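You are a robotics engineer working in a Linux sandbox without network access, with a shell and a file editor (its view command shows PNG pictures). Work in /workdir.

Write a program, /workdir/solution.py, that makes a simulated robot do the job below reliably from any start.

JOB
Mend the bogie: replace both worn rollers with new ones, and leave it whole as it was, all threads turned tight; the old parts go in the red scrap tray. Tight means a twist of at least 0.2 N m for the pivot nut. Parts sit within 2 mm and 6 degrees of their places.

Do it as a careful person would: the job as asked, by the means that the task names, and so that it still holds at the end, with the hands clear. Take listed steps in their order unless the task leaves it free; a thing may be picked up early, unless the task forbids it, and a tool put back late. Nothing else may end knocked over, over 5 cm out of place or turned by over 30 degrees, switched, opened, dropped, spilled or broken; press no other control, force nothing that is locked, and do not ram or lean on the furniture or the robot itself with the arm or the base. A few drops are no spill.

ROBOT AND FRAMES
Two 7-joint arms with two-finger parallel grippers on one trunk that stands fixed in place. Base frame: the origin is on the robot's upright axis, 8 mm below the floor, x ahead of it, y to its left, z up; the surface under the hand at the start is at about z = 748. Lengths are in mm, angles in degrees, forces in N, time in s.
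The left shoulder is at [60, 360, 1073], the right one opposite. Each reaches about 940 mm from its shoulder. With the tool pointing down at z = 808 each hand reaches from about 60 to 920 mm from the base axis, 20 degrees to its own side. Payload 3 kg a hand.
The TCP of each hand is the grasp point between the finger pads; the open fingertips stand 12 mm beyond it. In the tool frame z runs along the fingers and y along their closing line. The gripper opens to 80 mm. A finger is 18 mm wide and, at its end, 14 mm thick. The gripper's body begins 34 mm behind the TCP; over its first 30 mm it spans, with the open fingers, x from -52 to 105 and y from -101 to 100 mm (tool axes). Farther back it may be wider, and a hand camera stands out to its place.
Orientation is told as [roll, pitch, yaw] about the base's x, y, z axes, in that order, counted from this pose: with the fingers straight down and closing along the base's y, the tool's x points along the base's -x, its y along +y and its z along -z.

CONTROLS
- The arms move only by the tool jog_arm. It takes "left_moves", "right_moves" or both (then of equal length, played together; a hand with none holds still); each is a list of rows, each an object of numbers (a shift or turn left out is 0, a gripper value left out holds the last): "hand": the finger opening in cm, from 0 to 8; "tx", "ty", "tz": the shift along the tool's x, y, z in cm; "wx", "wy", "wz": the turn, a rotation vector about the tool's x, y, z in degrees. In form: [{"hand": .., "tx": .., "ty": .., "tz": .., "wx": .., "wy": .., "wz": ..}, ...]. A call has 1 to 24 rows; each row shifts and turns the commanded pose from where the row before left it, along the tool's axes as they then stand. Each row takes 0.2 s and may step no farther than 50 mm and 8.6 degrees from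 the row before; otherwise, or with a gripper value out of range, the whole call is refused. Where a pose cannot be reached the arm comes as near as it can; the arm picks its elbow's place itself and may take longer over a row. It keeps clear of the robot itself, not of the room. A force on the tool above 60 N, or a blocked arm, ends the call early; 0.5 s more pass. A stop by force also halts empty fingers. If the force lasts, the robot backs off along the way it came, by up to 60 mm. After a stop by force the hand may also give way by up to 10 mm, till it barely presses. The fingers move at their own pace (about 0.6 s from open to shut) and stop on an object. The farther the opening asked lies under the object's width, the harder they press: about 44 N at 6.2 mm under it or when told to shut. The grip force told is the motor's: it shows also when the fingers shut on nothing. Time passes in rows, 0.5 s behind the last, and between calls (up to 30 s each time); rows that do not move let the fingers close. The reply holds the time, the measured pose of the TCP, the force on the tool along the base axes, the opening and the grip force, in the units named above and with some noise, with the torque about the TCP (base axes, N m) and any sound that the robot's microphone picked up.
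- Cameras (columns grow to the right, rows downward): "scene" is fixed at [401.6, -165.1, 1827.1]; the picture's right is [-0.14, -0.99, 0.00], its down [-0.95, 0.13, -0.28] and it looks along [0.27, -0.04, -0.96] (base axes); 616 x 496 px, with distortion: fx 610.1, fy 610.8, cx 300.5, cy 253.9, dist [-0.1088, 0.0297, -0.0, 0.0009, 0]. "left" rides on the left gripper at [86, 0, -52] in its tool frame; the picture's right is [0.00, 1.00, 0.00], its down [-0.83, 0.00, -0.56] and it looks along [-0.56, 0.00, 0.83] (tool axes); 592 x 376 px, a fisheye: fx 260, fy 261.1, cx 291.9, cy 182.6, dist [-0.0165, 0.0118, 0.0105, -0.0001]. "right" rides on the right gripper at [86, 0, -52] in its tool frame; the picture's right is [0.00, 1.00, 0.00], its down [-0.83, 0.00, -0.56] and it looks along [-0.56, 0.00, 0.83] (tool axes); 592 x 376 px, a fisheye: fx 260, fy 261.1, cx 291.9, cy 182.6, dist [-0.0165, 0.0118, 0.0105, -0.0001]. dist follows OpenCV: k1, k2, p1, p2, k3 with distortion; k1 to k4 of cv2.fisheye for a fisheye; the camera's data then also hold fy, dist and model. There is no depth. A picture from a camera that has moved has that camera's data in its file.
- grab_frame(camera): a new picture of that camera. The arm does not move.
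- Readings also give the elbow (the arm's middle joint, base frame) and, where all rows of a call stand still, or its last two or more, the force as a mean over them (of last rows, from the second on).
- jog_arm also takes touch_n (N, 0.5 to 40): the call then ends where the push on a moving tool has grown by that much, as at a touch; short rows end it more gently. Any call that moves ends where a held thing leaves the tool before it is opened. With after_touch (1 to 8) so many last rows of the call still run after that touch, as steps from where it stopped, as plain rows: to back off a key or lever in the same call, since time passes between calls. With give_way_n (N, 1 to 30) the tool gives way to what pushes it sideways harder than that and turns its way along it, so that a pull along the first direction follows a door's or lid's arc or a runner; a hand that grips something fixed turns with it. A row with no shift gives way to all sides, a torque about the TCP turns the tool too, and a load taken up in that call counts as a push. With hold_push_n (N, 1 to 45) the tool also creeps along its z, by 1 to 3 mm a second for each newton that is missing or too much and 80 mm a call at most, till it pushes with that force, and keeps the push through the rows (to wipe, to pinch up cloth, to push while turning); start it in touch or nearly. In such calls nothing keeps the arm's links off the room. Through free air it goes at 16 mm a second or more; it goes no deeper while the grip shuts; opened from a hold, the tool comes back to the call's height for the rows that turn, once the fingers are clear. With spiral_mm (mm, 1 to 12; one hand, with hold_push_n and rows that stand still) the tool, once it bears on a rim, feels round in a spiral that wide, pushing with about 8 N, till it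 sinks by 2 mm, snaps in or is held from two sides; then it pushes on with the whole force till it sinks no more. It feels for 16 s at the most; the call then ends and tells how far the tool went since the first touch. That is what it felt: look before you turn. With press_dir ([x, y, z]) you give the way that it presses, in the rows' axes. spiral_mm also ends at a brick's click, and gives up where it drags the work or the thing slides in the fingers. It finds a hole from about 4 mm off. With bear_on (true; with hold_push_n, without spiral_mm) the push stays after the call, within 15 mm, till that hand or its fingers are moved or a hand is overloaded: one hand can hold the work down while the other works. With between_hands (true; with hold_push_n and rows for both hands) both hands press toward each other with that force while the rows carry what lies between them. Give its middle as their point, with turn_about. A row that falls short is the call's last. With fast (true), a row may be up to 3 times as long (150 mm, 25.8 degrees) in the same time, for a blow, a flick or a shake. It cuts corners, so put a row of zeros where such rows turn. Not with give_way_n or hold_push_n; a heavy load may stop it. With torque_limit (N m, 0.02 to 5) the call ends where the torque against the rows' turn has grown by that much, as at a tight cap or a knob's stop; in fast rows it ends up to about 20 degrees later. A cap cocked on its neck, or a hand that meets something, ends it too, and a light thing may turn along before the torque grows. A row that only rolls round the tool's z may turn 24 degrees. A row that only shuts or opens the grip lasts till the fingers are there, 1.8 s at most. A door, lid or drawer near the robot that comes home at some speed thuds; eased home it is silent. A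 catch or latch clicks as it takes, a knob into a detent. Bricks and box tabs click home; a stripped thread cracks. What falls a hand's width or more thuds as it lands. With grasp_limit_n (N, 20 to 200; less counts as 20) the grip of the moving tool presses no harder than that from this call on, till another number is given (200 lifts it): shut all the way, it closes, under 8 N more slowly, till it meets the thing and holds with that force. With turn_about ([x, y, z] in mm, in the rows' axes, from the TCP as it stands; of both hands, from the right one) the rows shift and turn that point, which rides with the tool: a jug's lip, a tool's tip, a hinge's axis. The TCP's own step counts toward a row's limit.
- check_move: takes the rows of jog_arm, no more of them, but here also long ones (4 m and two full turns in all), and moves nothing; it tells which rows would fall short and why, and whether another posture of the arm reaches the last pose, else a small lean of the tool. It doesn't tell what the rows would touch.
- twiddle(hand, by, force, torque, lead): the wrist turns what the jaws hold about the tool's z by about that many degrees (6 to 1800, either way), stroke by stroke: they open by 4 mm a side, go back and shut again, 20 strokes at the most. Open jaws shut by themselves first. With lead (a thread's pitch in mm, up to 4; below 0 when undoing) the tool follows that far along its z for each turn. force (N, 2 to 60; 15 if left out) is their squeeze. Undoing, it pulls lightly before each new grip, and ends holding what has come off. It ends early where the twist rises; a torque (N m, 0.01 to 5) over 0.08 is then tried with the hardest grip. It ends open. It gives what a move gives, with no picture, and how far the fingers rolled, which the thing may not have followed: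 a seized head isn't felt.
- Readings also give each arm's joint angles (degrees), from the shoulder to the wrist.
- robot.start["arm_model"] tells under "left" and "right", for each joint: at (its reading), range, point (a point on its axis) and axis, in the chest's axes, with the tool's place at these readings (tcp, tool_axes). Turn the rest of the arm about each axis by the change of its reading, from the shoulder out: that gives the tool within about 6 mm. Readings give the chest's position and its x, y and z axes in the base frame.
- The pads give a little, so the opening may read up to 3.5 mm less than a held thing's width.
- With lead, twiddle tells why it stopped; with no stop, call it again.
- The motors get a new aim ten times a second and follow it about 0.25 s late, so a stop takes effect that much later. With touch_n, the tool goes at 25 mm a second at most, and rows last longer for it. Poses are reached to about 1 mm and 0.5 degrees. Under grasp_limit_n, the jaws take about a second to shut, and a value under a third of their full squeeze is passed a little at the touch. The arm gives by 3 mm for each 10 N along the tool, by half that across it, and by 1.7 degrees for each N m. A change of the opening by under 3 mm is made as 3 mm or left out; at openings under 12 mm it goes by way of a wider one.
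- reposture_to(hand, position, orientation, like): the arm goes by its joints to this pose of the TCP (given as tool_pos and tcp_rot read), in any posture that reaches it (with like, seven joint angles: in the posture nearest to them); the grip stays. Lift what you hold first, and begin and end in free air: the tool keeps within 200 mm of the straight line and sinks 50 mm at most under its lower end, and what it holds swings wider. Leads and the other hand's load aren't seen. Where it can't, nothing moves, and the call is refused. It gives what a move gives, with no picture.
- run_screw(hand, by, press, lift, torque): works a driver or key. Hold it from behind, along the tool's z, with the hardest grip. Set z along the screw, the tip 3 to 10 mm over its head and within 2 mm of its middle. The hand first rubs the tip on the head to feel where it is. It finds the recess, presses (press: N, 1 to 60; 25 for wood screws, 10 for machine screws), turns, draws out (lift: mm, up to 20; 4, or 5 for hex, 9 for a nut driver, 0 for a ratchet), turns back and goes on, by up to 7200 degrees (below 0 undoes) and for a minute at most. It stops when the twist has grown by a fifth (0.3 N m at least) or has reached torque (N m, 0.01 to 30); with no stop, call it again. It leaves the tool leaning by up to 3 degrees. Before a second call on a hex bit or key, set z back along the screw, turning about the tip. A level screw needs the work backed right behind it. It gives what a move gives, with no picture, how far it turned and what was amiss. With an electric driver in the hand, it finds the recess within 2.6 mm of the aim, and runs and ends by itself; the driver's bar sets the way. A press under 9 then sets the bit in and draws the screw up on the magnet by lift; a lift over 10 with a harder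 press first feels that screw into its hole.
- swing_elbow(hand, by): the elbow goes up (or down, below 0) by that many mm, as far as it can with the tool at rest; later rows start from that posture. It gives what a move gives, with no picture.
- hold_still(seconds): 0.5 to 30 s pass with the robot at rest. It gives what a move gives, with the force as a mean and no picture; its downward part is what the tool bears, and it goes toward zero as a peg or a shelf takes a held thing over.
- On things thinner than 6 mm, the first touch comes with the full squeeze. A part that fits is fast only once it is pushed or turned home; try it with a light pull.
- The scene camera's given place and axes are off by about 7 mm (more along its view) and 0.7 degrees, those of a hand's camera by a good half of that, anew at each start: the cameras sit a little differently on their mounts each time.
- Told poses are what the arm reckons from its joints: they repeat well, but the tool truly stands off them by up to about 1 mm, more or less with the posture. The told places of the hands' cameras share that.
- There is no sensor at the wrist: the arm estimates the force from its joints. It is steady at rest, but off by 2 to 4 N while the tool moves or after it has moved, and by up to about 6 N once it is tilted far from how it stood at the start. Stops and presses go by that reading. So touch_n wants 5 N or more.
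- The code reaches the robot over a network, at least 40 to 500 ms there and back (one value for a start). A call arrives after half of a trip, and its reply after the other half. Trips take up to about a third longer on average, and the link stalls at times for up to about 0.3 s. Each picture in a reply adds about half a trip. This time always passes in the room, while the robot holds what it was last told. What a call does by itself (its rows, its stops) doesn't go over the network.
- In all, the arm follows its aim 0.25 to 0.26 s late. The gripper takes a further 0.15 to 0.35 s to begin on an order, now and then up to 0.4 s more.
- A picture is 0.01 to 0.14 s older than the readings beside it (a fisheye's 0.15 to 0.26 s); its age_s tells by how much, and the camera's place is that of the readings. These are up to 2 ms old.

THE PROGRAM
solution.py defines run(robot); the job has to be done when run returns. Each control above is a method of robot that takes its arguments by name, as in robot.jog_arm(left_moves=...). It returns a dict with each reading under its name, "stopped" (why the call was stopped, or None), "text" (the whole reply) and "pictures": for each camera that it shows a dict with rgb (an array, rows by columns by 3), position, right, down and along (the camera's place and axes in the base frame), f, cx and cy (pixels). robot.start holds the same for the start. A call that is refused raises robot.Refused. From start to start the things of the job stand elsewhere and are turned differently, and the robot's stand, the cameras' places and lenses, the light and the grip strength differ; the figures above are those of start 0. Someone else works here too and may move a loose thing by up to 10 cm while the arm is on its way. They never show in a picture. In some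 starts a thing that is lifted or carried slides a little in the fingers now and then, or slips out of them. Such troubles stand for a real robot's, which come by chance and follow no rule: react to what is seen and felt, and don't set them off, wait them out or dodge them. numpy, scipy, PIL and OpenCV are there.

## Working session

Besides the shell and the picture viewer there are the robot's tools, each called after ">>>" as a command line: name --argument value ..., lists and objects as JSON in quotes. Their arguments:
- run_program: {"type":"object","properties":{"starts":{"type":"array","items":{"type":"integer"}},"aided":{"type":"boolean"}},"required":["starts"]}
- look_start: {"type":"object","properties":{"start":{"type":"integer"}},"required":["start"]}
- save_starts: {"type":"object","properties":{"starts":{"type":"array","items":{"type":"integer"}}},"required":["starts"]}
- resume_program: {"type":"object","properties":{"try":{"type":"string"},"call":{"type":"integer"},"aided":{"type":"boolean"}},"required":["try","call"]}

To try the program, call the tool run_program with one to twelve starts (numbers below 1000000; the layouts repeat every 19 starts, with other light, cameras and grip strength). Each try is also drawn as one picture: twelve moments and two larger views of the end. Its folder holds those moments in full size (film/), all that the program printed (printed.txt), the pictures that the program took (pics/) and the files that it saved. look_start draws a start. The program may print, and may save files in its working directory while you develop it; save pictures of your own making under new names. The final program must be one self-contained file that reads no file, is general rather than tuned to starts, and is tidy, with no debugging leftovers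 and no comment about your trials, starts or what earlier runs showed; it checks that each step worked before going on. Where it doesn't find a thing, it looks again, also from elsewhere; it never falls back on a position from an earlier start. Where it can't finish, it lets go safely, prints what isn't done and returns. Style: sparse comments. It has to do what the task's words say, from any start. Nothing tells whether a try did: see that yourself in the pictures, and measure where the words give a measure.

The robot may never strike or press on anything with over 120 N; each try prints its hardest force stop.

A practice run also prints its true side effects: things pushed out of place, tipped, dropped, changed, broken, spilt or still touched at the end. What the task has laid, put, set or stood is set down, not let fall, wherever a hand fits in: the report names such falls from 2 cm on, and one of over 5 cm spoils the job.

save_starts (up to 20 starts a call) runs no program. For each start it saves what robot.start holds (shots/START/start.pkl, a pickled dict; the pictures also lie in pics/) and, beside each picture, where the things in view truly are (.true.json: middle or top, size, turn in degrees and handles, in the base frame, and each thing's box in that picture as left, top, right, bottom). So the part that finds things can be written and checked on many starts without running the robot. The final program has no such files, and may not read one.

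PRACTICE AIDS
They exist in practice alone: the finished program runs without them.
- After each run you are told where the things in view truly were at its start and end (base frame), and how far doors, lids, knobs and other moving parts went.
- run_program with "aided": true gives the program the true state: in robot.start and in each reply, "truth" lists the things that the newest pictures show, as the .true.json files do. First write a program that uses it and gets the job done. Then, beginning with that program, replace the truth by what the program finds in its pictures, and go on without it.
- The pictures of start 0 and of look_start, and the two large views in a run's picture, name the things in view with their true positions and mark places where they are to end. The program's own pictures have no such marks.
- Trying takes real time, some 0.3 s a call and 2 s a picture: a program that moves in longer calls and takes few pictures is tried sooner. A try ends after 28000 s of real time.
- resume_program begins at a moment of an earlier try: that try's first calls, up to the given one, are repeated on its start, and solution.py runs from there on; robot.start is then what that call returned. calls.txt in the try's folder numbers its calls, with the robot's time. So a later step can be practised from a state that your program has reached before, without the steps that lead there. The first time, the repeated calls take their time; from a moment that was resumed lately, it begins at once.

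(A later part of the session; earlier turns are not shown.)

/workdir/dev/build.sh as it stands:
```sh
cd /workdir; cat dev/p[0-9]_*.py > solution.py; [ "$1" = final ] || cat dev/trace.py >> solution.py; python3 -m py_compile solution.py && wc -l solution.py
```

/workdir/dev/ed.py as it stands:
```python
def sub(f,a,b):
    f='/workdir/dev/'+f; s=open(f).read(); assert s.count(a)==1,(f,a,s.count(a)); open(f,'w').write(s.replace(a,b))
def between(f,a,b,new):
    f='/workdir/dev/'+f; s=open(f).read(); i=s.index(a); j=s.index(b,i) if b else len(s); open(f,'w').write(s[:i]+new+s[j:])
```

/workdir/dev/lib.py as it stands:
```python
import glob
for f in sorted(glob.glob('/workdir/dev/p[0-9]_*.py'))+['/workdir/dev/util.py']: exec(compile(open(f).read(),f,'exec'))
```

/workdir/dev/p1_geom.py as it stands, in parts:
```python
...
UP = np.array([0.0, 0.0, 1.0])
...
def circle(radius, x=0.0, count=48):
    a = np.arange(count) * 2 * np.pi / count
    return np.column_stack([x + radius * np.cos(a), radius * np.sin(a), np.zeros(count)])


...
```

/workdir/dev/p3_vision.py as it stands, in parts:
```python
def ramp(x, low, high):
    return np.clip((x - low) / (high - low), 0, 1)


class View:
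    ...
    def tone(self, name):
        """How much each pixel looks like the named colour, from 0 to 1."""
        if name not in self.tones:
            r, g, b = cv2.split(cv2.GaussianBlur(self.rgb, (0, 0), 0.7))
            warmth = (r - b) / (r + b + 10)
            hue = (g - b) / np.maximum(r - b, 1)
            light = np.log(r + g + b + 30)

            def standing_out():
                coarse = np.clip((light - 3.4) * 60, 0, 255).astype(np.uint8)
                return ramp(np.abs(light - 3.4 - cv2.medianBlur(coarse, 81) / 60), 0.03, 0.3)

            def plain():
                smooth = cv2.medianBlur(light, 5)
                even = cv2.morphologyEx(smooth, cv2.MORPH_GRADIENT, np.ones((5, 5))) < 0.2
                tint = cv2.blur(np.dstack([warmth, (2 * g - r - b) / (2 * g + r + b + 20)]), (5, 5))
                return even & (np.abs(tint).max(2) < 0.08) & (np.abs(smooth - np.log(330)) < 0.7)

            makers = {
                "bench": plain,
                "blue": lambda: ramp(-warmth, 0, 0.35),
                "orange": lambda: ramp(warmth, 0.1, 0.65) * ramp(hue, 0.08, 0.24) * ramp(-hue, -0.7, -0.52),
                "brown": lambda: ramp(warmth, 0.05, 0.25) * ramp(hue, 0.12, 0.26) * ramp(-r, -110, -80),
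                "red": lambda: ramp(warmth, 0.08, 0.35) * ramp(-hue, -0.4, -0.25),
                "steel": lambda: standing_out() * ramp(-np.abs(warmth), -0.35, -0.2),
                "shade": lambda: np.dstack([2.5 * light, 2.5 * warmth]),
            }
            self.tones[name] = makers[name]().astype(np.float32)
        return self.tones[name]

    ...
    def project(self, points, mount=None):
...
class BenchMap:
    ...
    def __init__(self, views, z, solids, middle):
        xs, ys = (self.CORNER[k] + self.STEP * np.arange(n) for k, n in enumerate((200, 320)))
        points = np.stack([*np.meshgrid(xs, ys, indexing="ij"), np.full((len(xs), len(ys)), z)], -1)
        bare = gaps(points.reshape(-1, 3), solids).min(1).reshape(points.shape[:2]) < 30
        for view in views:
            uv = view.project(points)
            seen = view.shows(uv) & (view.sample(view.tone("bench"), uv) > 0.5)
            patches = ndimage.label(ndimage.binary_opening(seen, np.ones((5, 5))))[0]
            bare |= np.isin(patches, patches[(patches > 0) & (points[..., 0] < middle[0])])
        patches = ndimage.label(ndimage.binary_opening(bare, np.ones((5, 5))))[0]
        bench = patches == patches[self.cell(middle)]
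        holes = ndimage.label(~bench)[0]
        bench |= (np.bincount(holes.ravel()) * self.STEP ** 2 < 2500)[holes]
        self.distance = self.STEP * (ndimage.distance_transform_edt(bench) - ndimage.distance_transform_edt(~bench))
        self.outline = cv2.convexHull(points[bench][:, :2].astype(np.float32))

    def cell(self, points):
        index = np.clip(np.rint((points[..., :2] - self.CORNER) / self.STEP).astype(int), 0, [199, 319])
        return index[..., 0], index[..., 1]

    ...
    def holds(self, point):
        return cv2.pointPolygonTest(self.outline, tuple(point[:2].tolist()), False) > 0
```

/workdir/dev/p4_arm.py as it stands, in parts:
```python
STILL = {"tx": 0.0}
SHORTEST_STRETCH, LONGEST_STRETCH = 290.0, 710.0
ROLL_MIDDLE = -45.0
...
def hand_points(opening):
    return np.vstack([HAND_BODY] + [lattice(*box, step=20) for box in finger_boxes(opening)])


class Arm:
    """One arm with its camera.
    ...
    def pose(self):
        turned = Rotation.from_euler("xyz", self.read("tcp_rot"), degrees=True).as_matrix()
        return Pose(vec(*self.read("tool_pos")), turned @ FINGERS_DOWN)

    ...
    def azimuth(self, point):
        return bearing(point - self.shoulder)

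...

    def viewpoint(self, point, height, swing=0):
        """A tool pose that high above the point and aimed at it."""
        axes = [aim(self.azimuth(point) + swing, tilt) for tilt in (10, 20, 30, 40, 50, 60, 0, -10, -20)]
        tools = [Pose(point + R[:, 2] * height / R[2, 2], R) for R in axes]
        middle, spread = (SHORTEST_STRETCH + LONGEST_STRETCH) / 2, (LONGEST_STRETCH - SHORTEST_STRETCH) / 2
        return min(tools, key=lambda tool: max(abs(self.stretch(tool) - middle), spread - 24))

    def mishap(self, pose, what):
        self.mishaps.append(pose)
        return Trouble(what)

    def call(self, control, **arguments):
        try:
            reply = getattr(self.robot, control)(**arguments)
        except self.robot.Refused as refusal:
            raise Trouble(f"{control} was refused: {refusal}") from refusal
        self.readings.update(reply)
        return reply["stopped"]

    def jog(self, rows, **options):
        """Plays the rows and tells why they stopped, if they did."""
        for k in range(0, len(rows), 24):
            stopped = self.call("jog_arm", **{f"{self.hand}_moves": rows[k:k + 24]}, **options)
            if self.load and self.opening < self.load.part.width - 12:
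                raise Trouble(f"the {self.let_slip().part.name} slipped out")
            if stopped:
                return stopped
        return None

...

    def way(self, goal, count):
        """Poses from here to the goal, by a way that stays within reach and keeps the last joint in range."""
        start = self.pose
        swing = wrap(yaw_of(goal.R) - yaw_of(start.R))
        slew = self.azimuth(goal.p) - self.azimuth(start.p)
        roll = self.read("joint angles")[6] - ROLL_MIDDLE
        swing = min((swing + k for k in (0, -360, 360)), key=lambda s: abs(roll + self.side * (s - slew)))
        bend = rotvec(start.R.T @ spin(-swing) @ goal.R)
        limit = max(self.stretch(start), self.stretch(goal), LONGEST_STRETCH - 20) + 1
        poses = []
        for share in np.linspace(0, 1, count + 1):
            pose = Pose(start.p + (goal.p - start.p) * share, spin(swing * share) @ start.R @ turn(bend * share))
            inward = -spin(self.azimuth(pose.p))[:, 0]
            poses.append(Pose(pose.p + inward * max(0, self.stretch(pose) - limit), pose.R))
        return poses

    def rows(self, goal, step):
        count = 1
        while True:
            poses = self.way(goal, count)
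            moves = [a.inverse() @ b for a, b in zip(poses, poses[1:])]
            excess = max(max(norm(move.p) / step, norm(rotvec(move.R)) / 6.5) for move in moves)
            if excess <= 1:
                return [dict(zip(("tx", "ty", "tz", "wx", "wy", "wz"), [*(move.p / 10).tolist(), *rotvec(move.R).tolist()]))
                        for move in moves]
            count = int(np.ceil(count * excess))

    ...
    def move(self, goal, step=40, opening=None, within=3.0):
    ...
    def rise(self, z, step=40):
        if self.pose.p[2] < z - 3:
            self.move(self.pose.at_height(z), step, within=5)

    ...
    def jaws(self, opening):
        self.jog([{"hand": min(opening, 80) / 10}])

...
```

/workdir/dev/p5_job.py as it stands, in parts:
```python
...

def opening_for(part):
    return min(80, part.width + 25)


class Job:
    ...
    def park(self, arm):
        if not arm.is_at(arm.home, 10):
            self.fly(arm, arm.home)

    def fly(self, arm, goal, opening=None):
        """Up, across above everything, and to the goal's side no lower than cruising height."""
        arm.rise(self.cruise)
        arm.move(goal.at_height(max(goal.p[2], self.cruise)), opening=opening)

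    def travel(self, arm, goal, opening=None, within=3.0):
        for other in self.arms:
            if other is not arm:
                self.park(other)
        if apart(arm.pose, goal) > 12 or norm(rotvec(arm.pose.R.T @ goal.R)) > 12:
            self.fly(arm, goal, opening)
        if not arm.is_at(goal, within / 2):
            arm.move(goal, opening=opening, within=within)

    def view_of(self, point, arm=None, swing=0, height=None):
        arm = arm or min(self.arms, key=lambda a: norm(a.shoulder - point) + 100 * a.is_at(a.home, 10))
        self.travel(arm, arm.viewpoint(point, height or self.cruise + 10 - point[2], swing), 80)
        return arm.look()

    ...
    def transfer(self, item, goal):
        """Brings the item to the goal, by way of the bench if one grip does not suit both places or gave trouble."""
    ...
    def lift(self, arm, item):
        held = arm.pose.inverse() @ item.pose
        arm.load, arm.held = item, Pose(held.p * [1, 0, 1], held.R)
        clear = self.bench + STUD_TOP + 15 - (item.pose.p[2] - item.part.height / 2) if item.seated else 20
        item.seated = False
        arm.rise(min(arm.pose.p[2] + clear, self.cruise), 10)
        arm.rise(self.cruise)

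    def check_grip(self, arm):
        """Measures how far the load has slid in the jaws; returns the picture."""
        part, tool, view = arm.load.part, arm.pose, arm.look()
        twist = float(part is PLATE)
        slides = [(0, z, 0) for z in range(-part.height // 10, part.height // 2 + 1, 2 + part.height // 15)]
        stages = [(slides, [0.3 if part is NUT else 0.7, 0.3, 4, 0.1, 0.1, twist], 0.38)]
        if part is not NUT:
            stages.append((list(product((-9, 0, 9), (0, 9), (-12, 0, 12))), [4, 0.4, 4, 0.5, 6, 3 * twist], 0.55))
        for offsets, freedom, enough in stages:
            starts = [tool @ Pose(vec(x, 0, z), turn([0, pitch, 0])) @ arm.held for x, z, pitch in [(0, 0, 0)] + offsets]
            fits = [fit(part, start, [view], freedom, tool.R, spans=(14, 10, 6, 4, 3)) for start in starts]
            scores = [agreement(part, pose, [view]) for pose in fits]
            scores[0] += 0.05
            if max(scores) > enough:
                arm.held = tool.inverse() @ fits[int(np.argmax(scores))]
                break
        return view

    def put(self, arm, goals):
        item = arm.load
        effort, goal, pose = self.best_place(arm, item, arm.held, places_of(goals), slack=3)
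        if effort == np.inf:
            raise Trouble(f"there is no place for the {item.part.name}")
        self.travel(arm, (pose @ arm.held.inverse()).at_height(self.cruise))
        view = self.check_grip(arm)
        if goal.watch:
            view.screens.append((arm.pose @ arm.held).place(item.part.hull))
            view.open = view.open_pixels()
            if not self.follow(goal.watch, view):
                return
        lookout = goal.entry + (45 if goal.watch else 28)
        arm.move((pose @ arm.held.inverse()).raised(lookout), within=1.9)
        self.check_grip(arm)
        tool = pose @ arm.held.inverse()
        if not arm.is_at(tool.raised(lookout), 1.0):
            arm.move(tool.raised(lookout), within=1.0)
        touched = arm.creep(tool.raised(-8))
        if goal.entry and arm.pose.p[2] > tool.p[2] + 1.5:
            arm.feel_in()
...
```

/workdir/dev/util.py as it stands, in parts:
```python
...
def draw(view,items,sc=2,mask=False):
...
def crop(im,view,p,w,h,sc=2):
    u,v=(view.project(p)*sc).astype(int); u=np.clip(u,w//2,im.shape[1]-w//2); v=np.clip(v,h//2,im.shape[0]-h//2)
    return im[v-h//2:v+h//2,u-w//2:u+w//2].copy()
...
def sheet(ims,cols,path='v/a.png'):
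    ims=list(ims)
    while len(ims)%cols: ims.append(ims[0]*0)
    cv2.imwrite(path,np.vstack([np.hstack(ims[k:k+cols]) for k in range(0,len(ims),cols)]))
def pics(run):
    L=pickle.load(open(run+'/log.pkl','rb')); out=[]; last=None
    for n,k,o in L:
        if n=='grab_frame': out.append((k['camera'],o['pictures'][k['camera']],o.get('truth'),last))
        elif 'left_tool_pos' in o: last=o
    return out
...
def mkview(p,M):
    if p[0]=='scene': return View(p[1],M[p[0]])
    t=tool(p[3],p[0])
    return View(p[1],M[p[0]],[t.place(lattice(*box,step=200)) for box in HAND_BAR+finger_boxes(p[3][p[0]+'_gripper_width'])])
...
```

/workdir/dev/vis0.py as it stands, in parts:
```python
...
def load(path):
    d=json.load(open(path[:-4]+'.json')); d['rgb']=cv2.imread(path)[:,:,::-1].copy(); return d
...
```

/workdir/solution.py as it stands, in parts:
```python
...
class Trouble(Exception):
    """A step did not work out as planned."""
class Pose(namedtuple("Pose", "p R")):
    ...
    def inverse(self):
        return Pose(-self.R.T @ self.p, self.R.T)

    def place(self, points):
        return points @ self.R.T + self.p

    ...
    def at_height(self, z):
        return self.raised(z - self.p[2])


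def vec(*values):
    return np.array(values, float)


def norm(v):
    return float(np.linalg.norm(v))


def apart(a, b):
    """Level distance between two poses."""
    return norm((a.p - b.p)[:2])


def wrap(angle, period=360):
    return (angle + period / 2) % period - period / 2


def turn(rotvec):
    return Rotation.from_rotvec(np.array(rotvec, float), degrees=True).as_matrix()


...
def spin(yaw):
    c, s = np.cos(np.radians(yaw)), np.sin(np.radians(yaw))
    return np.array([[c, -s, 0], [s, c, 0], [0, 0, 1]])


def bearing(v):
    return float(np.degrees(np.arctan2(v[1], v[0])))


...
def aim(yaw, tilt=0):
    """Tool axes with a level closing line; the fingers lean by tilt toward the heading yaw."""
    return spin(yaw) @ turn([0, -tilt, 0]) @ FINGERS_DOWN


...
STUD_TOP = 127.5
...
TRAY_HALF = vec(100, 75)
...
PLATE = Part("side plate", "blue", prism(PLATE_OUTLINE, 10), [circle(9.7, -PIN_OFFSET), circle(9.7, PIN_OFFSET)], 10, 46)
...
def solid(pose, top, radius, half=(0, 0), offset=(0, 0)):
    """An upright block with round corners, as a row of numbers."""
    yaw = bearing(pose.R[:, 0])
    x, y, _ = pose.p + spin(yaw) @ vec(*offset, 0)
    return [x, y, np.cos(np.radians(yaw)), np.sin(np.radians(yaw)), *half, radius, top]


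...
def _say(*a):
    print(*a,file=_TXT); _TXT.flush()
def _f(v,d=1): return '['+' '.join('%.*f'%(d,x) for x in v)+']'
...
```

View /workdir/v/a.png

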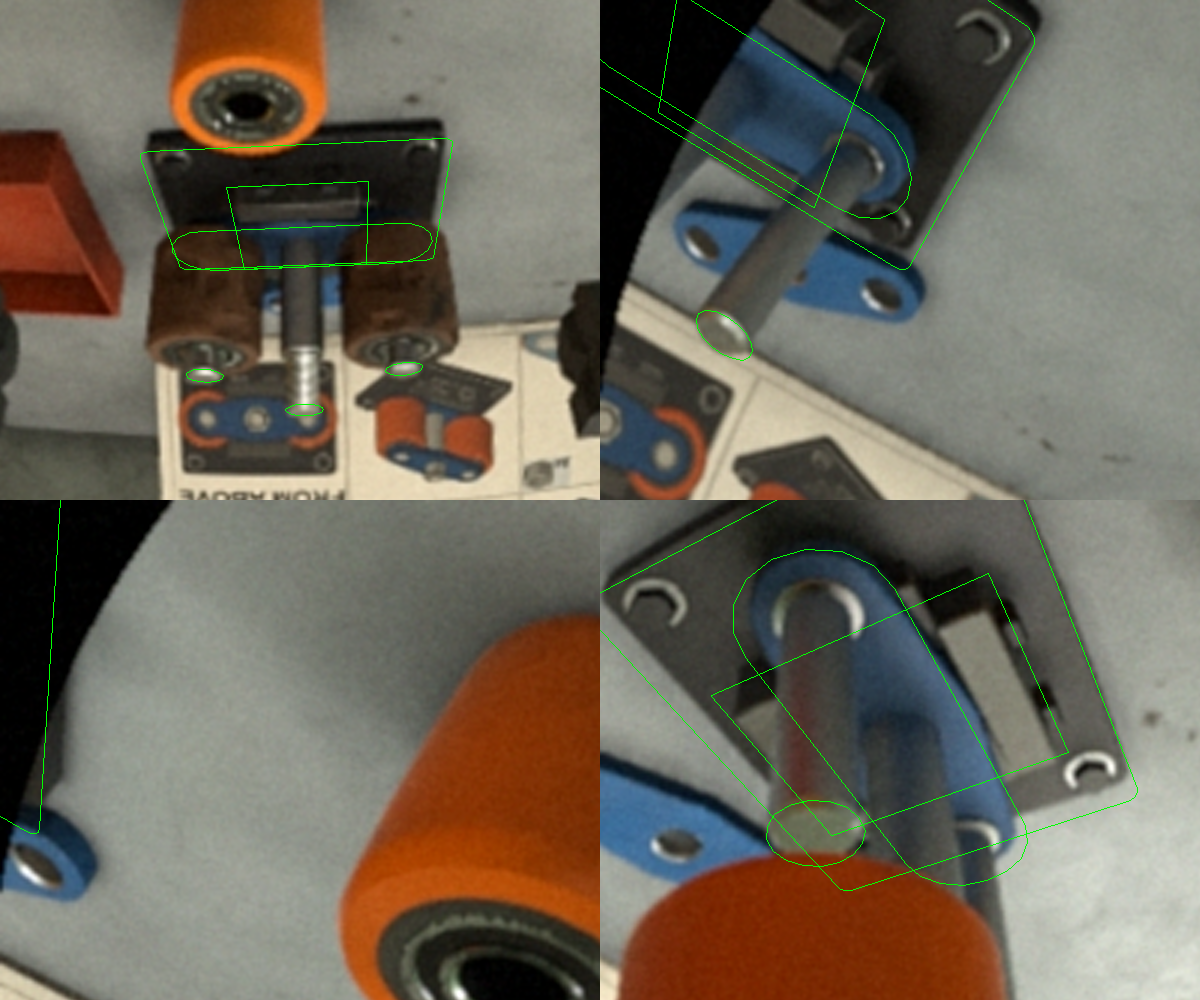

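```bash
cd /workdir; cat > /tmp/e4.py <<'EOF'
import sys; sys.path.insert(0,'/workdir/dev')
from ed import *
between('p4_arm.py','    def viewpoint(','    def mishap(','''    def within_reach(self, tool, longest):
        """The pose, shifted level toward the shoulder or away from it as far as the arm needs."""
        stretch = self.stretch(tool)
        shift = np.clip(stretch, SHORTEST_STRETCH - 15, longest) - stretch
        return Pose(tool.p + spin(self.azimuth(tool.p))[:, 0] * shift, tool.R)

    def viewpoint(self, point, height, swing=0):
        """A tool pose that high above the point and aimed at it."""
        for tilt in (10, 20, 30, 40) if abs(swing) < 45 else (10,):
            R = aim(self.azimuth(point) + swing, tilt)
            tool = Pose(point + R[:, 2] * height / R[2, 2], R)
            if self.stretch(tool) < EASY_STRETCH:
                break
        return self.within_reach(tool, EASY_STRETCH)

''')
sub('p4_arm.py','SHORTEST_STRETCH, LONGEST_STRETCH = 290.0, 710.0','SHORTEST_STRETCH, EASY_STRETCH, LONGEST_STRETCH = 300.0, 690.0, 710.0')
between('p4_arm.py','        limit = max(self.stretch(start)','    def rows(','''        longest = max(self.stretch(start), self.stretch(goal), EASY_STRETCH)
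        between = [Pose(start.p + (goal.p - start.p) * share, spin(swing * share) @ start.R @ turn(bend * share))
                   for share in np.arange(1, count) / count]
        return [start, *(self.within_reach(pose, longest) if abs(swing) > 10 else pose for pose in between), goal]

''')
between('p4_arm.py','            if self.load and self.opening <','    def way(','''            if self.load:
                self.check_load(stopped)
            if stopped:
                return stopped
        return None

    def check_load(self, stopped):
        if stopped and "left the tool" in stopped:
            self.call("hold_still", seconds=1)
        if self.opening < self.load.part.width - 12:
            item, self.load = self.load, None
            item.pose, item.lost = self.pose @ self.held, True
            raise Trouble(f"the {item.part.name} slipped out")

''')
between('p5_job.py','    def fly(self','    def travel(','''    def safe_height(self, arm, goal):
        """The tool's height for a level way; a load is carried no higher than it needs to pass over the stud."""
        if not arm.load:
            return self.cruise
        points = np.vstack([hand_points(arm.opening), arm.held.place(arm.load.part.hull)])
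        lowest = min(np.min(points @ R[2]) for R in (arm.pose.R, goal.R))
        return self.bench + STUD_TOP + leeway(arm.load.part) - lowest

    def fly(self, arm, goal, opening=None):
        height = self.safe_height(arm, goal)
        arm.rise(height)
        arm.move(goal.at_height(max(goal.p[2], height)), opening=opening)

''')
sub('p5_job.py','''def opening_for(part):''','''def leeway(part):
    """How far a part may have slid down in the jaws."""
    return 9 + part.height / 4


def opening_for(part):''')
between('p5_job.py','        clear = self.bench + STUD_TOP + 15','    def check_grip(','''        height, was_seated, item.seated = self.safe_height(arm, arm.pose), item.seated, False
        arm.rise(height if was_seated else arm.pose.p[2] + 20, 10)
        arm.rise(height)

''')
sub('p5_job.py','''        self.travel(arm, (pose @ arm.held.inverse()).at_height(self.cruise))
''','''        self.fly(arm, pose @ arm.held.inverse())
''')
sub('p5_job.py','lookout = goal.entry + (45 if goal.watch else 28)','lookout = goal.entry + leeway(item.part) + 20 * bool(goal.watch)')
sub('p3_vision.py','''"blue": lambda: ramp(-warmth, 0, 0.35),''','''"blue": lambda: ramp(-warmth, 0, 0.35) * ramp((b - g) / (b + g + 10), -0.08, -0.01),''')
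sub('p3_vision.py','''        self.outline = cv2.convexHull(points[bench][:, :2].astype(np.float32))
''','''        self.surface = self.STEP * ndimage.distance_transform_edt(self.distance > -130) > 130
''')
sub('p3_vision.py','''cv2.pointPolygonTest(self.outline, tuple(point[:2].tolist()), False) > 0''','''self.surface[self.cell(point)]''')
EOF
python3 /tmp/e4.py
cat > dev/dropper.py <<'EOF'

# ---- development: forced drops
_rng=np.random.default_rng(); _D={'armed':{}, 'n':0}
_jog=Arm.jog
def _exposed(j,part,p):
    r=np.hypot(*part.hull[:,:2].T).max() if part is not PLATE else 25
    q=j.bogie.inverse().place(p); t=np.abs(j.tray.pose.inverse().place(p)[:2])-TRAY_HALF
    return (abs(q[0])<77+r*.7 and abs(q[1])<60+r*.7) or abs(t.max())<r*.8
def _dj(self,rows,**o):
    j=_S['job']
    if self.load and not o and len(rows)>3 and _D['armed'].get(id(self.load),0)<DROPS_PER_ITEM and self.load.part.name in DROP_PARTS and _D['n']<DROPS_MAX:
        t=self.pose; P=[t@self.held]
        for r in rows:
            t=t@Pose(vec(*(10*r.get(k,0) for k in('tx','ty','tz'))),turn([r.get(k,0) for k in('wx','wy','wz')])); P.append(t@self.held)
        if apart(P[0],P[-1])>60 and _rng.random()<DROP_P:
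            ks=[k for k in range(min(len(rows),21)) if _exposed(j,self.load.part,P[k].p) or _rng.random()<DROP_ANY]
            if ks:
                k=int(_rng.choice(ks)); rows=[dict(r) for r in rows[:k+2]]; rows[k]['hand']=min(8,self.opening/10+1.0)
                _D['armed'][id(self.load)]=_D['armed'].get(id(self.load),0)+1; _D['n']+=1
                _say('## DROP',self.load.part.name,_f(j.bogie.inverse().place(P[k].p),0))
                self.call('jog_arm',**{self.hand+'_moves':rows}); return _jog(self,[{'hand':0}])
    return _jog(self,rows,**o)
Arm.jog=_dj
EOF
cat > dev/x_stats.py <<'EOF'
DROPS_PER_ITEM=1; DROP_P=1; DROP_ANY=0.05; DROPS_MAX=9; DROP_PARTS=('pivot nut','side plate','worn roller','new roller')
class _Skip(Exception): pass
def _find(self,item):
    spot=item.pose.at_height(self.bench).p; a=min(self.arms,key=lambda a:apart(a.pose,item.pose))
    _say('## FIND',item.part.name,_f(spot),_S['views'])
    views=[self.view_of(spot,a,s) for s in (-80*a.side,0,80*a.side)]
    self.park(a); self.robot.grab_frame(camera='scene')
    _pk.dump([(i.part.name,tuple(i.pose),i.lost,i.seated,i is item) for i in self.items],open('items%d.pkl'%_S['views'],'wb'))
    c=[t for t in _S['truth'] if t['name']==item.part.name and all(o is item or o.lost or o.part is not item.part or norm(o.pose.p-t['centre'])>12 for o in self.items)]
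    c.sort(key=lambda t:norm(spot-t['centre']))
    if c:
        t=c[0]; _say('## LAND',item.part.name,_f(self.bogie.inverse().place(vec(*t['centre'])),0),'yaw %.0f tilt %.0f'%(wrap(t['yaw']-bearing(self.bogie.R[:,0]),180),t['tilt']))
        item.pose=Pose(vec(*t['centre']),spin(t['yaw'])); item.lost=False
        for s in item.seats:
            if norm(s.p-item.pose.p)<4: item.pose=s; item.seated=True; return
    else: _say('## LAND',item.part.name,'UNSEEN')
    raise _Skip()
Job.find=_find
def _steps(self):
    def go():
        for item,goal in [(self.nut,self.on_bench),(self.plate,self.on_bench)]+[(w,self.into_tray) for w in self.worn]+[(w,self.onto_bogie) for w in self.new]:
            try: self.transfer(item,goal(item))
            except (_Skip,Trouble): pass
            if item is self.plate and item.pose.p[2]>self.bench+60: return
    return [('s',self.survey),('d',go)]
Job.steps=_steps
_S['tr']=99
EOF
sh dev/build.sh; cat dev/dropper.py dev/x_stats.py >> solution.py; python3 -m py_compile solution.py; python3 dev/plan_test.py | grep -c FAIL
```

```text
1292 solution.py
0
```

>>> run_program --starts '[0,1,2,3,5,6,7,8,9,12,14,16]' --aided true

```text
start 0: the program ran to its end; ended at 486 s after 188 calls; force stops 0; side effects: lr worn was dropped, not set down; lr worn was dropped, not set down; picture: runs/017_start0/film.png
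truly, at the start (base frame, mm): side plate middle [740.0, -228.0, 852.0], turned -97.0 degrees; new roller middle [660.0, -120.0, 778.0], turned -164.0 degrees; new roller middle [831.0, -90.0, 778.0], turned -111.0 degrees; pivot nut middle [740.0, -228.0, 865.0], turned -97.0 degrees; worn roller middle [745.0, -181.0, 816.0], turned -97.0 degrees; worn roller middle [734.0, -276.0, 816.0], turned -97.0 degrees; red scrap tray top [728.0, -449.0, 752.0], turned -97.0 degrees; red steel tray middle [728.0, -449.0, 766.0], turned -97.0 degrees
truly, at the end (base frame, mm): side plate middle [664.0, -151.0, 771.0], turned -131.0 degrees; new roller middle [653.0, -109.0, 778.0], turned -165.0 degrees; new roller middle [962.0, -152.0, 777.0], turned -123.0 degrees; pivot nut middle [648.0, -292.0, 761.0], turned 82.0 degrees; worn roller middle [1017.0, -97.0, 777.0], turned 68.0 degrees; worn roller middle [919.0, -345.0, 777.0], turned 175.0 degrees; red scrap tray top [728.0, -455.0, 752.0], turned -98.0 degrees; red steel tray middle [728.0, -455.0, 766.0], turned -98.0 degrees
The bogie is mended.

start 1: the program ran to its end; ended at 458 s after 182 calls; force stops 0; side effects: lr worn on the floor; lr worn was dropped, not set down; lr worn was dropped, not set down; picture: runs/017_start1/film.png
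truly, at the start (base frame, mm): side plate middle [756.0, 94.0, 842.0], turned -85.0 degrees; new roller middle [646.0, 251.0, 768.0], turned -109.0 degrees; new roller middle [800.0, 271.0, 768.0], turned 84.0 degrees; pivot nut middle [756.0, 94.0, 854.0], turned -85.0 degrees; worn roller middle [752.0, 142.0, 806.0], turned -85.0 degrees; worn roller middle [761.0, 46.0, 806.0], turned -85.0 degrees; red scrap tray top [792.0, -124.0, 742.0], turned -85.0 degrees
truly, at the end (base frame, mm): side plate middle [669.0, 34.0, 743.0], turned -61.0 degrees; new roller middle [752.0, 142.0, 806.0], turned -131.0 degrees; new roller middle [947.0, 160.0, 766.0], turned -35.0 degrees; pivot nut middle [532.0, 145.0, 751.0], turned -53.0 degrees; worn roller middle [151.0, 938.0, 27.0], turned -169.0 degrees; worn roller middle [754.0, -106.0, 770.0], turned -3.0 degrees; red scrap tray top [792.0, -124.0, 742.0], turned -85.0 degrees
The bogie is mended.

start 2: the program ran to its end; ended at 453 s after 173 calls; force stops 0; side effects: lr nut on the floor; lr worn was dropped, not set down; lr worn was dropped, not set down; picture: runs/017_start2/film.png
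truly, at the start (base frame, mm): side plate middle [775.0, -38.0, 834.0], turned -96.0 degrees; new roller middle [699.0, 157.0, 760.0], turned 174.0 degrees; new roller middle [824.0, 199.0, 760.0], turned -71.0 degrees; pivot nut middle [775.0, -38.0, 847.0], turned -2.0 degrees; worn roller middle [781.0, 10.0, 798.0], turned -96.0 degrees; worn roller middle [770.0, -86.0, 798.0], turned -96.0 degrees; red scrap tray top [766.0, -258.0, 734.0], turned -96.0 degrees
truly, at the end (base frame, mm): side plate middle [626.0, 6.0, 735.0], turned -117.0 degrees; new roller middle [631.0, 225.0, 760.0], turned -174.0 degrees; new roller middle [809.0, 132.0, 760.0], turned -90.0 degrees; pivot nut middle [-456.0, 737.0, 3.0], turned 7.0 degrees; worn roller middle [718.0, -130.0, 759.0], turned 85.0 degrees; worn roller middle [763.0, -223.0, 764.0], turned -96.0 degrees; red scrap tray top [767.0, -264.0, 734.0], turned -95.0 degrees
The bogie is mended.

start 3: the program ran to its end; ended at 493 s after 176 calls; force stops 0; side effects: lr new on the floor; lr worn was dropped, not set down; lr worn was dropped, not set down; picture: runs/017_start3/film.png
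truly, at the start (base frame, mm): side plate middle [778.0, 70.0, 841.0], turned -84.0 degrees; new roller middle [620.0, 100.0, 767.0], turned 15.0 degrees; new roller middle [671.0, 338.0, 767.0], turned 16.0 degrees; pivot nut middle [778.0, 70.0, 854.0], turned -84.0 degrees; worn roller middle [773.0, 118.0, 805.0], turned -84.0 degrees; worn roller middle [782.0, 22.0, 805.0], turned -84.0 degrees; red scrap tray top [814.0, -147.0, 741.0], turned -84.0 degrees; red steel tray middle [814.0, -147.0, 755.0], turned -84.0 degrees
truly, at the end (base frame, mm): side plate middle [836.0, 167.0, 747.0], turned -23.0 degrees; new roller middle [773.0, 118.0, 805.0], turned -39.0 degrees; pivot nut middle [628.0, -68.0, 745.0], turned 7.0 degrees; worn roller middle [549.0, 377.0, 767.0], turned -88.0 degrees; worn roller middle [802.0, -100.0, 771.0], turned -77.0 degrees; red scrap tray top [814.0, -147.0, 741.0], turned -84.0 degrees
The bogie is mended.

start 5: the program ran to its end; ended at 399 s after 175 calls; force stops 0; side effects: lr worn was dropped, not set down; lr worn was dropped, not set down; picture: runs/017_start5/film.png
truly, at the start (base frame, mm): side plate middle [762.0, -30.0, 843.0], turned -93.0 degrees; new roller middle [846.0, 232.0, 769.0], turned -14.0 degrees; new roller middle [715.0, 267.0, 769.0], turned -160.0 degrees; pivot nut middle [762.0, -30.0, 860.0], turned -172.0 degrees; worn roller middle [764.0, 18.0, 807.0], turned -93.0 degrees; worn roller middle [759.0, -78.0, 807.0], turned -93.0 degrees; red scrap tray top [766.0, -250.0, 743.0], turned -93.0 degrees; red steel tray middle [766.0, -250.0, 757.0], turned -93.0 degrees
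truly, at the end (base frame, mm): side plate middle [698.0, 18.0, 752.0], turned -96.0 degrees; new roller middle [210.0, 44.0, 74.0], turned -50.0 degrees; new roller middle [557.0, -17.0, 769.0], turned 149.0 degrees; pivot nut middle [510.0, -63.0, 747.0], turned -32.0 degrees; worn roller middle [807.0, -158.0, 768.0], turned 89.0 degrees; worn roller middle [866.0, -135.0, 768.0], turned -1.0 degrees; red scrap tray top [765.0, -287.0, 743.0], turned -93.0 degrees
The bogie is mended.

start 6: the program ran to its end; ended at 474 s after 174 calls; force stops 0; side effects: lr worn was dropped, not set down; lr worn was dropped, not set down; lr plate was dropped, not set down; picture: runs/017_start6/film.png
truly, at the start (base frame, mm): side plate middle [747.0, 51.0, 835.0], turned -86.0 degrees; new roller middle [763.0, 249.0, 761.0], turned -11.0 degrees; new roller middle [634.0, 297.0, 761.0], turned -10.0 degrees; pivot nut middle [747.0, 51.0, 849.0], turned 81.0 degrees; worn roller middle [743.0, 99.0, 799.0], turned -86.0 degrees; worn roller middle [750.0, 4.0, 799.0], turned -86.0 degrees; red scrap tray top [776.0, -167.0, 735.0], turned -86.0 degrees; red steel tray middle [776.0, -167.0, 749.0], turned -86.0 degrees
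truly, at the end (base frame, mm): side plate middle [636.0, -5.0, 736.0], turned -41.0 degrees; new roller middle [744.0, 99.0, 799.0], turned -42.0 degrees; new roller middle [579.0, -117.0, 761.0], turned -92.0 degrees; pivot nut middle [526.0, -41.0, 739.0], turned -123.0 degrees; worn roller middle [818.0, -210.0, 764.0], turned -176.0 degrees; worn roller middle [734.0, -229.0, 765.0], turned 122.0 degrees; red scrap tray top [773.0, -189.0, 735.0], turned -85.0 degrees
The bogie is mended.

start 7: the program ran to its end; ended at 315 s after 90 calls; force stops 0; side effects: lr nut on the floor; picture: runs/017_start7/film.png
truly, at the start (base frame, mm): side plate middle [762.0, 68.0, 840.0], turned -87.0 degrees; new roller middle [852.0, 252.0, 766.0], turned 73.0 degrees; new roller middle [781.0, 410.0, 766.0], turned -165.0 degrees; pivot nut middle [762.0, 68.0, 853.0], turned -87.0 degrees; worn roller middle [760.0, 116.0, 804.0], turned -87.0 degrees; worn roller middle [764.0, 20.0, 804.0], turned -87.0 degrees; red scrap tray top [787.0, -151.0, 740.0], turned -87.0 degrees; red steel tray middle [787.0, -151.0, 754.0], turned -87.0 degrees
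truly, at the end (base frame, mm): 
The bogie is mended.

start 8: the program ran to its end; ended at 411 s after 162 calls; force stops 0; side effects: lr plate on the floor; lr nut on the floor; lr scrap was pushed out of place; lr worn was dropped, not set down; lr worn was dropped, not set down; picture: runs/017_start8/film.png
truly, at the start (base frame, mm): side plate middle [769.0, -121.0, 853.0], turned -93.0 degrees; new roller middle [827.0, 204.0, 779.0], turned 91.0 degrees; new roller middle [615.0, -39.0, 779.0], turned -13.0 degrees; pivot nut middle [769.0, -121.0, 869.0], turned -168.0 degrees; worn roller middle [771.0, -73.0, 817.0], turned -93.0 degrees; worn roller middle [766.0, -169.0, 817.0], turned -93.0 degrees; red scrap tray top [773.0, -341.0, 753.0], turned -93.0 degrees; red steel tray middle [773.0, -341.0, 767.0], turned -93.0 degrees
truly, at the end (base frame, mm): side plate middle [134.0, -658.0, 32.0], turned -78.0 degrees; new roller middle [771.0, -73.0, 817.0], turned 64.0 degrees; new roller middle [803.0, 85.0, 778.0], turned -155.0 degrees; pivot nut middle [531.0, 257.0, 16.0], turned -46.0 degrees; worn roller middle [806.0, -320.0, 779.0], turned 141.0 degrees; worn roller middle [795.0, -224.0, 782.0], turned -11.0 degrees; red scrap tray top [767.0, -480.0, 753.0], turned -97.0 degrees; red steel tray middle [767.0, -480.0, 767.0], turned -97.0 degrees
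The bogie is mended.

start 9: the program ran to its end; ended at 428 s after 162 calls; force stops 0; side effects: lr worn was dropped, not set down; lr worn was dropped, not set down; picture: runs/017_start9/film.png
truly, at the start (base frame, mm): side plate middle [776.0, -106.0, 835.0], turned -90.0 degrees; new roller middle [853.0, 126.0, 761.0], turned 106.0 degrees; new roller middle [668.0, -16.0, 761.0], turned -92.0 degrees; pivot nut middle [776.0, -106.0, 851.0], turned -169.0 degrees; worn roller middle [775.0, -58.0, 799.0], turned -90.0 degrees; worn roller middle [776.0, -154.0, 799.0], turned -90.0 degrees; red scrap tray top [791.0, -326.0, 735.0], turned -90.0 degrees; red steel tray middle [791.0, -326.0, 749.0], turned -90.0 degrees
truly, at the end (base frame, mm): side plate middle [673.0, -118.0, 736.0], turned -74.0 degrees; new roller middle [776.0, -58.0, 799.0], turned 73.0 degrees; new roller middle [565.0, -100.0, 760.0], turned -86.0 degrees; pivot nut middle [536.0, 3.0, 744.0], turned -32.0 degrees; worn roller middle [688.0, -267.0, 761.0], turned 158.0 degrees; worn roller middle [806.0, -263.0, 764.0], turned -176.0 degrees; red scrap tray top [793.0, -328.0, 735.0], turned -91.0 degrees
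The bogie is mended.

start 12: the program ran to its end; ended at 401 s after 164 calls; force stops 0; side effects: lr new on the floor; lr worn was dropped, not set down; lr worn was dropped, not set down; picture: runs/017_start12/film.png
truly, at the start (base frame, mm): side plate middle [768.0, -54.0, 851.0], turned -87.0 degrees; new roller middle [756.0, 102.0, 777.0], turned 79.0 degrees; new roller middle [749.0, 262.0, 777.0], turned 144.0 degrees; pivot nut middle [768.0, -54.0, 867.0], turned 78.0 degrees; worn roller middle [766.0, -6.0, 815.0], turned -87.0 degrees; worn roller middle [770.0, -102.0, 815.0], turned -87.0 degrees; red scrap tray top [793.0, -273.0, 751.0], turned -87.0 degrees; red steel tray middle [793.0, -273.0, 765.0], turned -87.0 degrees
truly, at the end (base frame, mm): side plate middle [668.0, 4.0, 752.0], turned -91.0 degrees; new roller middle [805.0, 188.0, 776.0], turned 175.0 degrees; new roller middle [106.0, -256.0, 36.0], turned 124.0 degrees; pivot nut middle [465.0, 57.0, 755.0], turned 90.0 degrees; worn roller middle [842.0, -282.0, 780.0], turned -3.0 degrees; worn roller middle [808.0, -338.0, 781.0], turned -89.0 degrees; red scrap tray top [800.0, -271.0, 751.0], turned -90.0 degrees
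The bogie is mended.

start 14: the program ran to its end; ended at 254 s after 78 calls; force stops 0; side effects: none; picture: runs/017_start14/film.png
truly, at the start (base frame, mm): side plate middle [757.0, -96.0, 853.0], turned -94.0 degrees; new roller middle [846.0, 51.0, 779.0], turned -41.0 degrees; new roller middle [619.0, -12.0, 779.0], turned 90.0 degrees; pivot nut middle [757.0, -96.0, 869.0], turned 91.0 degrees; worn roller middle [761.0, -48.0, 817.0], turned -94.0 degrees; worn roller middle [754.0, -144.0, 817.0], turned -94.0 degrees; red scrap tray top [757.0, -316.0, 753.0], turned -94.0 degrees
truly, at the end (base frame, mm): 
The bogie is mended.

start 16: the program ran to its end; ended at 503 s after 182 calls; force stops 0; side effects: lr nut on the floor; lr worn was dropped, not set down; lr worn was dropped, not set down; lr new was dropped, not set down; lr plate was dropped, not set down; picture: runs/017_start16/film.png
truly, at the start (base frame, mm): side plate middle [780.0, -147.0, 837.0], turned -95.0 degrees; new roller middle [813.0, 127.0, 763.0], turned -104.0 degrees; new roller middle [824.0, 26.0, 763.0], turned 112.0 degrees; pivot nut middle [780.0, -147.0, 849.0], turned -95.0 degrees; worn roller middle [785.0, -99.0, 801.0], turned -95.0 degrees; worn roller middle [776.0, -195.0, 801.0], turned -95.0 degrees; red scrap tray top [774.0, -367.0, 737.0], turned -95.0 degrees
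truly, at the end (base frame, mm): side plate middle [508.0, -161.0, 738.0], turned -110.0 degrees; new roller middle [785.0, -99.0, 801.0], turned -140.0 degrees; new roller middle [658.0, -360.0, 761.0], turned -68.0 degrees; pivot nut middle [364.0, 835.0, 0.0], turned 177.0 degrees; worn roller middle [805.0, -314.0, 767.0], turned -96.0 degrees; worn roller middle [744.0, -394.0, 766.0], turned 42.0 degrees; red scrap tray top [774.0, -365.0, 737.0], turned -96.0 degrees
The bogie is mended.
```

```bash
cd /workdir; for f in runs/017_*; do grep -E "## (DROP|LAND)|Traceback" $f/trace.txt | awk -v f=${f#runs/017_start} '/DROP/{d=$5" "$6" "$7} /LAND/{print $3,$4,"s"f,"from",d,"->",$5,$6,$7,$8,$9,$10,$11; d="real"} /Trace/{print f,$0}'; done | sort
```

```text
new roller s0 from [78 -46 182] -> [107 101 30] yaw -68 tilt 0
new roller s0 from real -> [104 -211 29] yaw -26 tilt 90
new roller s1 from [48 0 182] -> [48 1 67] yaw -46 tilt 0
new roller s1 from [48 0 182] -> [49 -195 27] yaw 50 tilt 90
new roller s12 from [48 0 181] -> UNSEEN      
new roller s12 from [48 0 181] -> [239 -48 28] yaw 82 tilt 90
new roller s16 from [48 0 182] -> [48 0 68] yaw -45 tilt 0
new roller s16 from [74 -5 181] -> [-224 102 28] yaw 27 tilt 90
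new roller s2 from [194 -18 181] -> [173 -14 30] yaw 6 tilt 0
new roller s2 from [93 32 182] -> [245 173 30] yaw -78 tilt 0
new roller s3 from [45 76 181] -> [294 74 30] yaw -88 tilt 0
new roller s3 from [48 0 182] -> [48 -0 68] yaw 46 tilt 0
new roller s5 from [75 -9 181] -> UNSEEN      
new roller s5 from [77 -2 182] -> [3 205 29] yaw 62 tilt 90
new roller s6 from [7 17 182] -> [-156 179 29] yaw -6 tilt 0
new roller s6 from [72 -5 182] -> [48 -1 68] yaw 44 tilt 0
new roller s8 from [-19 37 182] -> [207 -25 29] yaw -62 tilt 90
new roller s8 from [48 0 182] -> [48 -0 68] yaw -23 tilt 0
new roller s9 from [11 45 182] -> [6 210 30] yaw 4 tilt 90
new roller s9 from [48 0 181] -> [47 -2 69] yaw -17 tilt 0
pivot nut s0 from [-16 30 147] -> [-75 82 13] yaw -1 tilt 90
pivot nut s1 from [-5 7 148] -> [70 220 11] yaw 32 tilt 90
pivot nut s12 from [17 41 148] -> [125 298 7] yaw -3 tilt 180
pivot nut s14 from [-33 29 148] -> UNSEEN      
pivot nut s16 from [-7 15 148] -> [938 508 -733] yaw -88 tilt 0
pivot nut s2 from [-6 25 148] -> [632 1311 -727] yaw -77 tilt 90
pivot nut s3 from [-19 33 148] -> [-123 161 8] yaw -88 tilt 0
pivot nut s5 from [-3 53 148] -> [-45 250 7] yaw 61 tilt 0
pivot nut s6 from [1 7 148] -> UNSEEN      
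pivot nut s7 from [-0 1 147] -> [664 966 -727] yaw -63 tilt 90
pivot nut s8 from [-27 26 147] -> [367 254 -733] yaw 47 tilt 180
pivot nut s9 from [-25 29 147] -> [109 238 14] yaw 58 tilt 90
side plate s0 from [24 15 144] -> [63 87 23] yaw -34 tilt 90
side plate s1 from [-24 47 144] -> [-48 89 3] yaw 12 tilt 0
side plate s12 from [18 19 144] -> [62 97 4] yaw -4 tilt 0
side plate s14 from [-94 73 144] -> UNSEEN      
side plate s16 from [-11 19 143] -> [-38 254 5] yaw -27 tilt 0
side plate s2 from [10 28 144] -> [27 153 5] yaw -21 tilt 0
side plate s3 from [73 20 144] -> [92 -68 10] yaw 62 tilt 166
side plate s5 from [26 47 145] -> [42 72 11] yaw -6 tilt 164
side plate s6 from [-26 47 144] -> [-48 114 4] yaw 45 tilt 0
side plate s7 from [-0 -0 144] -> UNSEEN      
side plate s8 from [-1 -0 143] -> [-16 168 5] yaw -39 tilt 180
side plate s9 from [0 -0 144] -> [-12 102 6] yaw 16 tilt 0
worn roller s0 from [-108 -19 182] -> [-93 -190 29] yaw -88 tilt 90
worn roller s0 from [12 -6 182] -> [166 -258 29] yaw -15 tilt 90
worn roller s1 from [-105 -4 181] -> [-199 20 30] yaw 82 tilt 90
worn roller s1 from [48 0 182] -> [893 532 -713] yaw -84 tilt 90
worn roller s12 from [-245 -15 182] -> [-284 -25 33] yaw 1 tilt 0
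worn roller s12 from [21 -3 181] -> [-232 -63 32] yaw 84 tilt 90
worn roller s16 from [-113 -5 182] -> [-250 13 32] yaw -43 tilt 90
worn roller s16 from [-142 -36 182] -> [-164 -40 34] yaw -1 tilt 0
worn roller s2 from [-132 -6 182] -> [-182 -9 34] yaw 0 tilt 0
worn roller s2 from [-138 -10 181] -> [-98 47 29] yaw 1 tilt 90
worn roller s3 from [-133 -5 181] -> [-171 -9 34] yaw 8 tilt 0
worn roller s3 from [66 24 181] -> [327 199 30] yaw -3 tilt 0
worn roller s5 from [-71 -1 181] -> [-99 -102 28] yaw -89 tilt 90
worn roller s5 from [-74 -7 181] -> [-126 -51 28] yaw 2 tilt 90
worn roller s6 from [-116 -11 181] -> [-265 -53 32] yaw -90 tilt 90
worn roller s6 from [-48 1 181] -> [-277 31 33] yaw 30 tilt 180
worn roller s8 from [-39 -5 182] -> [-198 -46 30] yaw 54 tilt 180
worn roller s8 from [-96 -4 181] -> [-104 -30 33] yaw 82 tilt 79
worn roller s9 from [-10 2 182] -> [-161 87 31] yaw 68 tilt 0
worn roller s9 from [-112 3 182] -> [-158 -30 34] yaw -85 tilt 90
```

```bash
cd /workdir; cat > dev/t.py <<'EOF'
import sys; sys.path.insert(0,'dev')
from lib import *
run='runs/017_start0'; ps=pics(run)
st=pickle.load(open(run+'/state.pkl','rb')); M=st['mounts']; M['scene']=np.zeros(6); bogie=Pose(*st['bogie'])
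ks=[k for k,p in enumerate(ps) if p[0]=='scene']; print(ks)
ims=[cv2.resize(draw(mkview(ps[k],M),[],1),(592,376)) for k in (ks[-1],ks[-1]-1,ks[-1]-3,ks[3]-1,ks[1]-1,ks[1]-3)]
sheet(ims,2)
EOF
python3 dev/t.py
```

```text
[15, 19, 23, 27, 35, 45]
```

View /workdir/v/a.png

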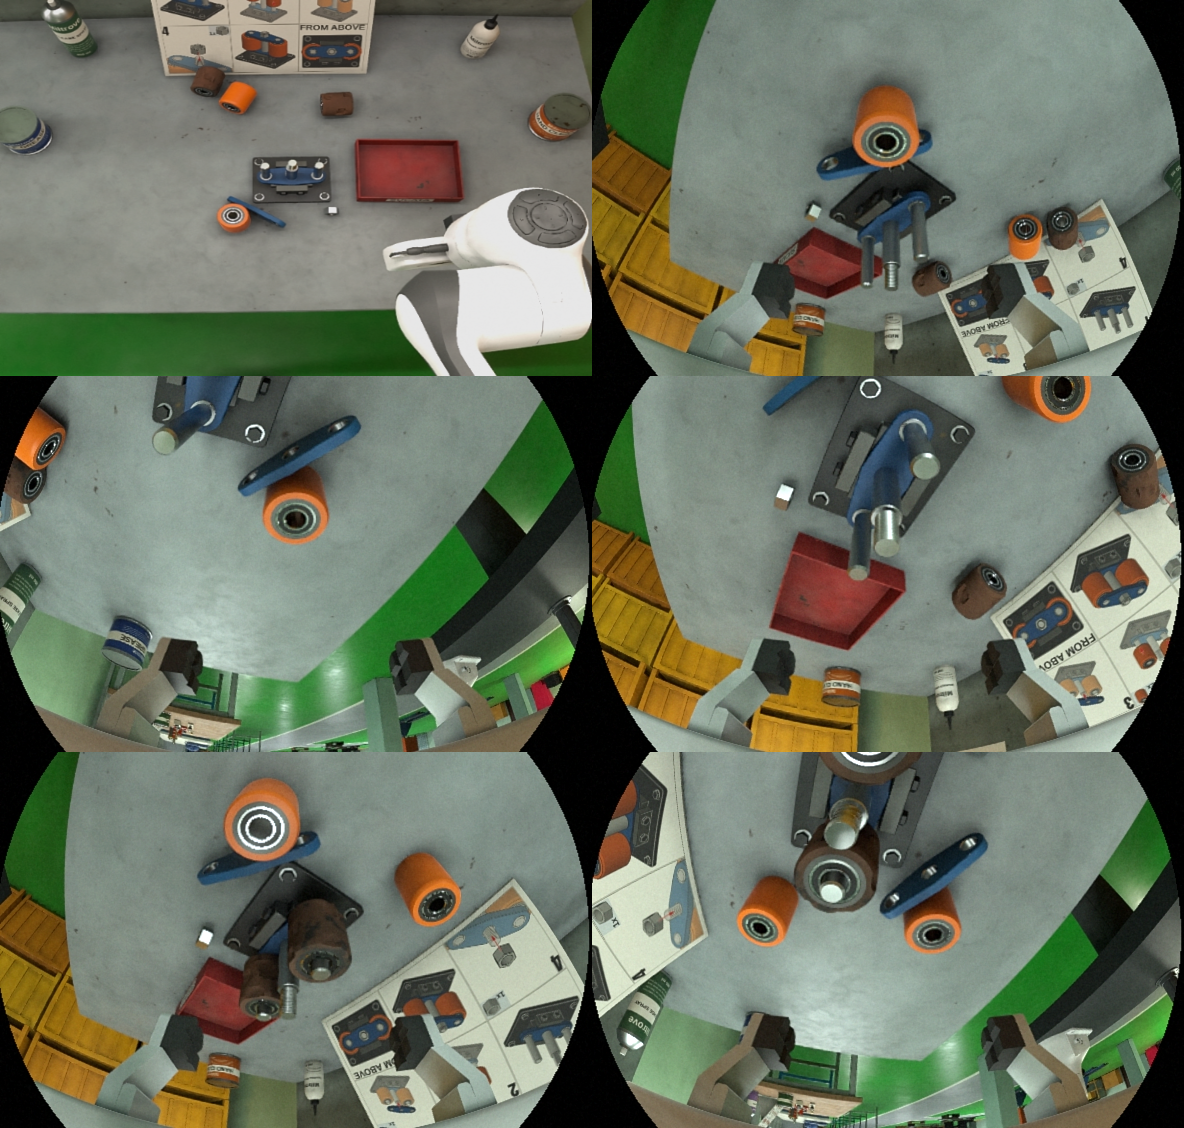

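```bash
cd /workdir; cat > dev/t.py <<'EOF'
import sys; sys.path.insert(0,'dev')
from lib import *
def FS(bogie):
    z=bogie.p[2]
    return [solid(bogie,z+8,0,(75,55)),solid(bogie,z+26,0,(25,36)),solid(bogie,z+36,19,(46,0))]+[solid(bogie,z+15,8,offset=(a*63,b*43)) for a in(-1,1) for b in(-1,1)]+[solid(bogie,z+99,12)]
ims=[]
for run,ks in (('runs/017_start0',(26,25,24)),('runs/016_start10',(30,))):
  ps=pics(run); st=pickle.load(open(run+'/state.pkl','rb')); M=st['mounts']; bogie=Pose(*st['bogie'])
  for k in ks:
    v=mkview(ps[k],M); im=draw(v,[],3); im=(255*(im/255)**.6).astype(np.uint8)
    for s in FS(bogie):
        x,y,c,sn,hx,hy,r,top=s
        o=np.vstack([circle(max(r,.1),count=16)+[a*hx,b*hy,0] for a in(-1,1) for b in(-1,1)])@np.array([[c,sn,0],[-sn,c,0],[0,0,1]])+[x,y,top]
        cv2.polylines(im,[cv2.convexHull(np.rint((v.project(o)+.5)*3).astype(np.int32))],True,(0,255,0),1)
    ims.append(crop(im,v,bogie.p+UP*30,600,560,3))
sheet(ims,2)
EOF
python3 dev/t.py
```

```text
(no output)
```

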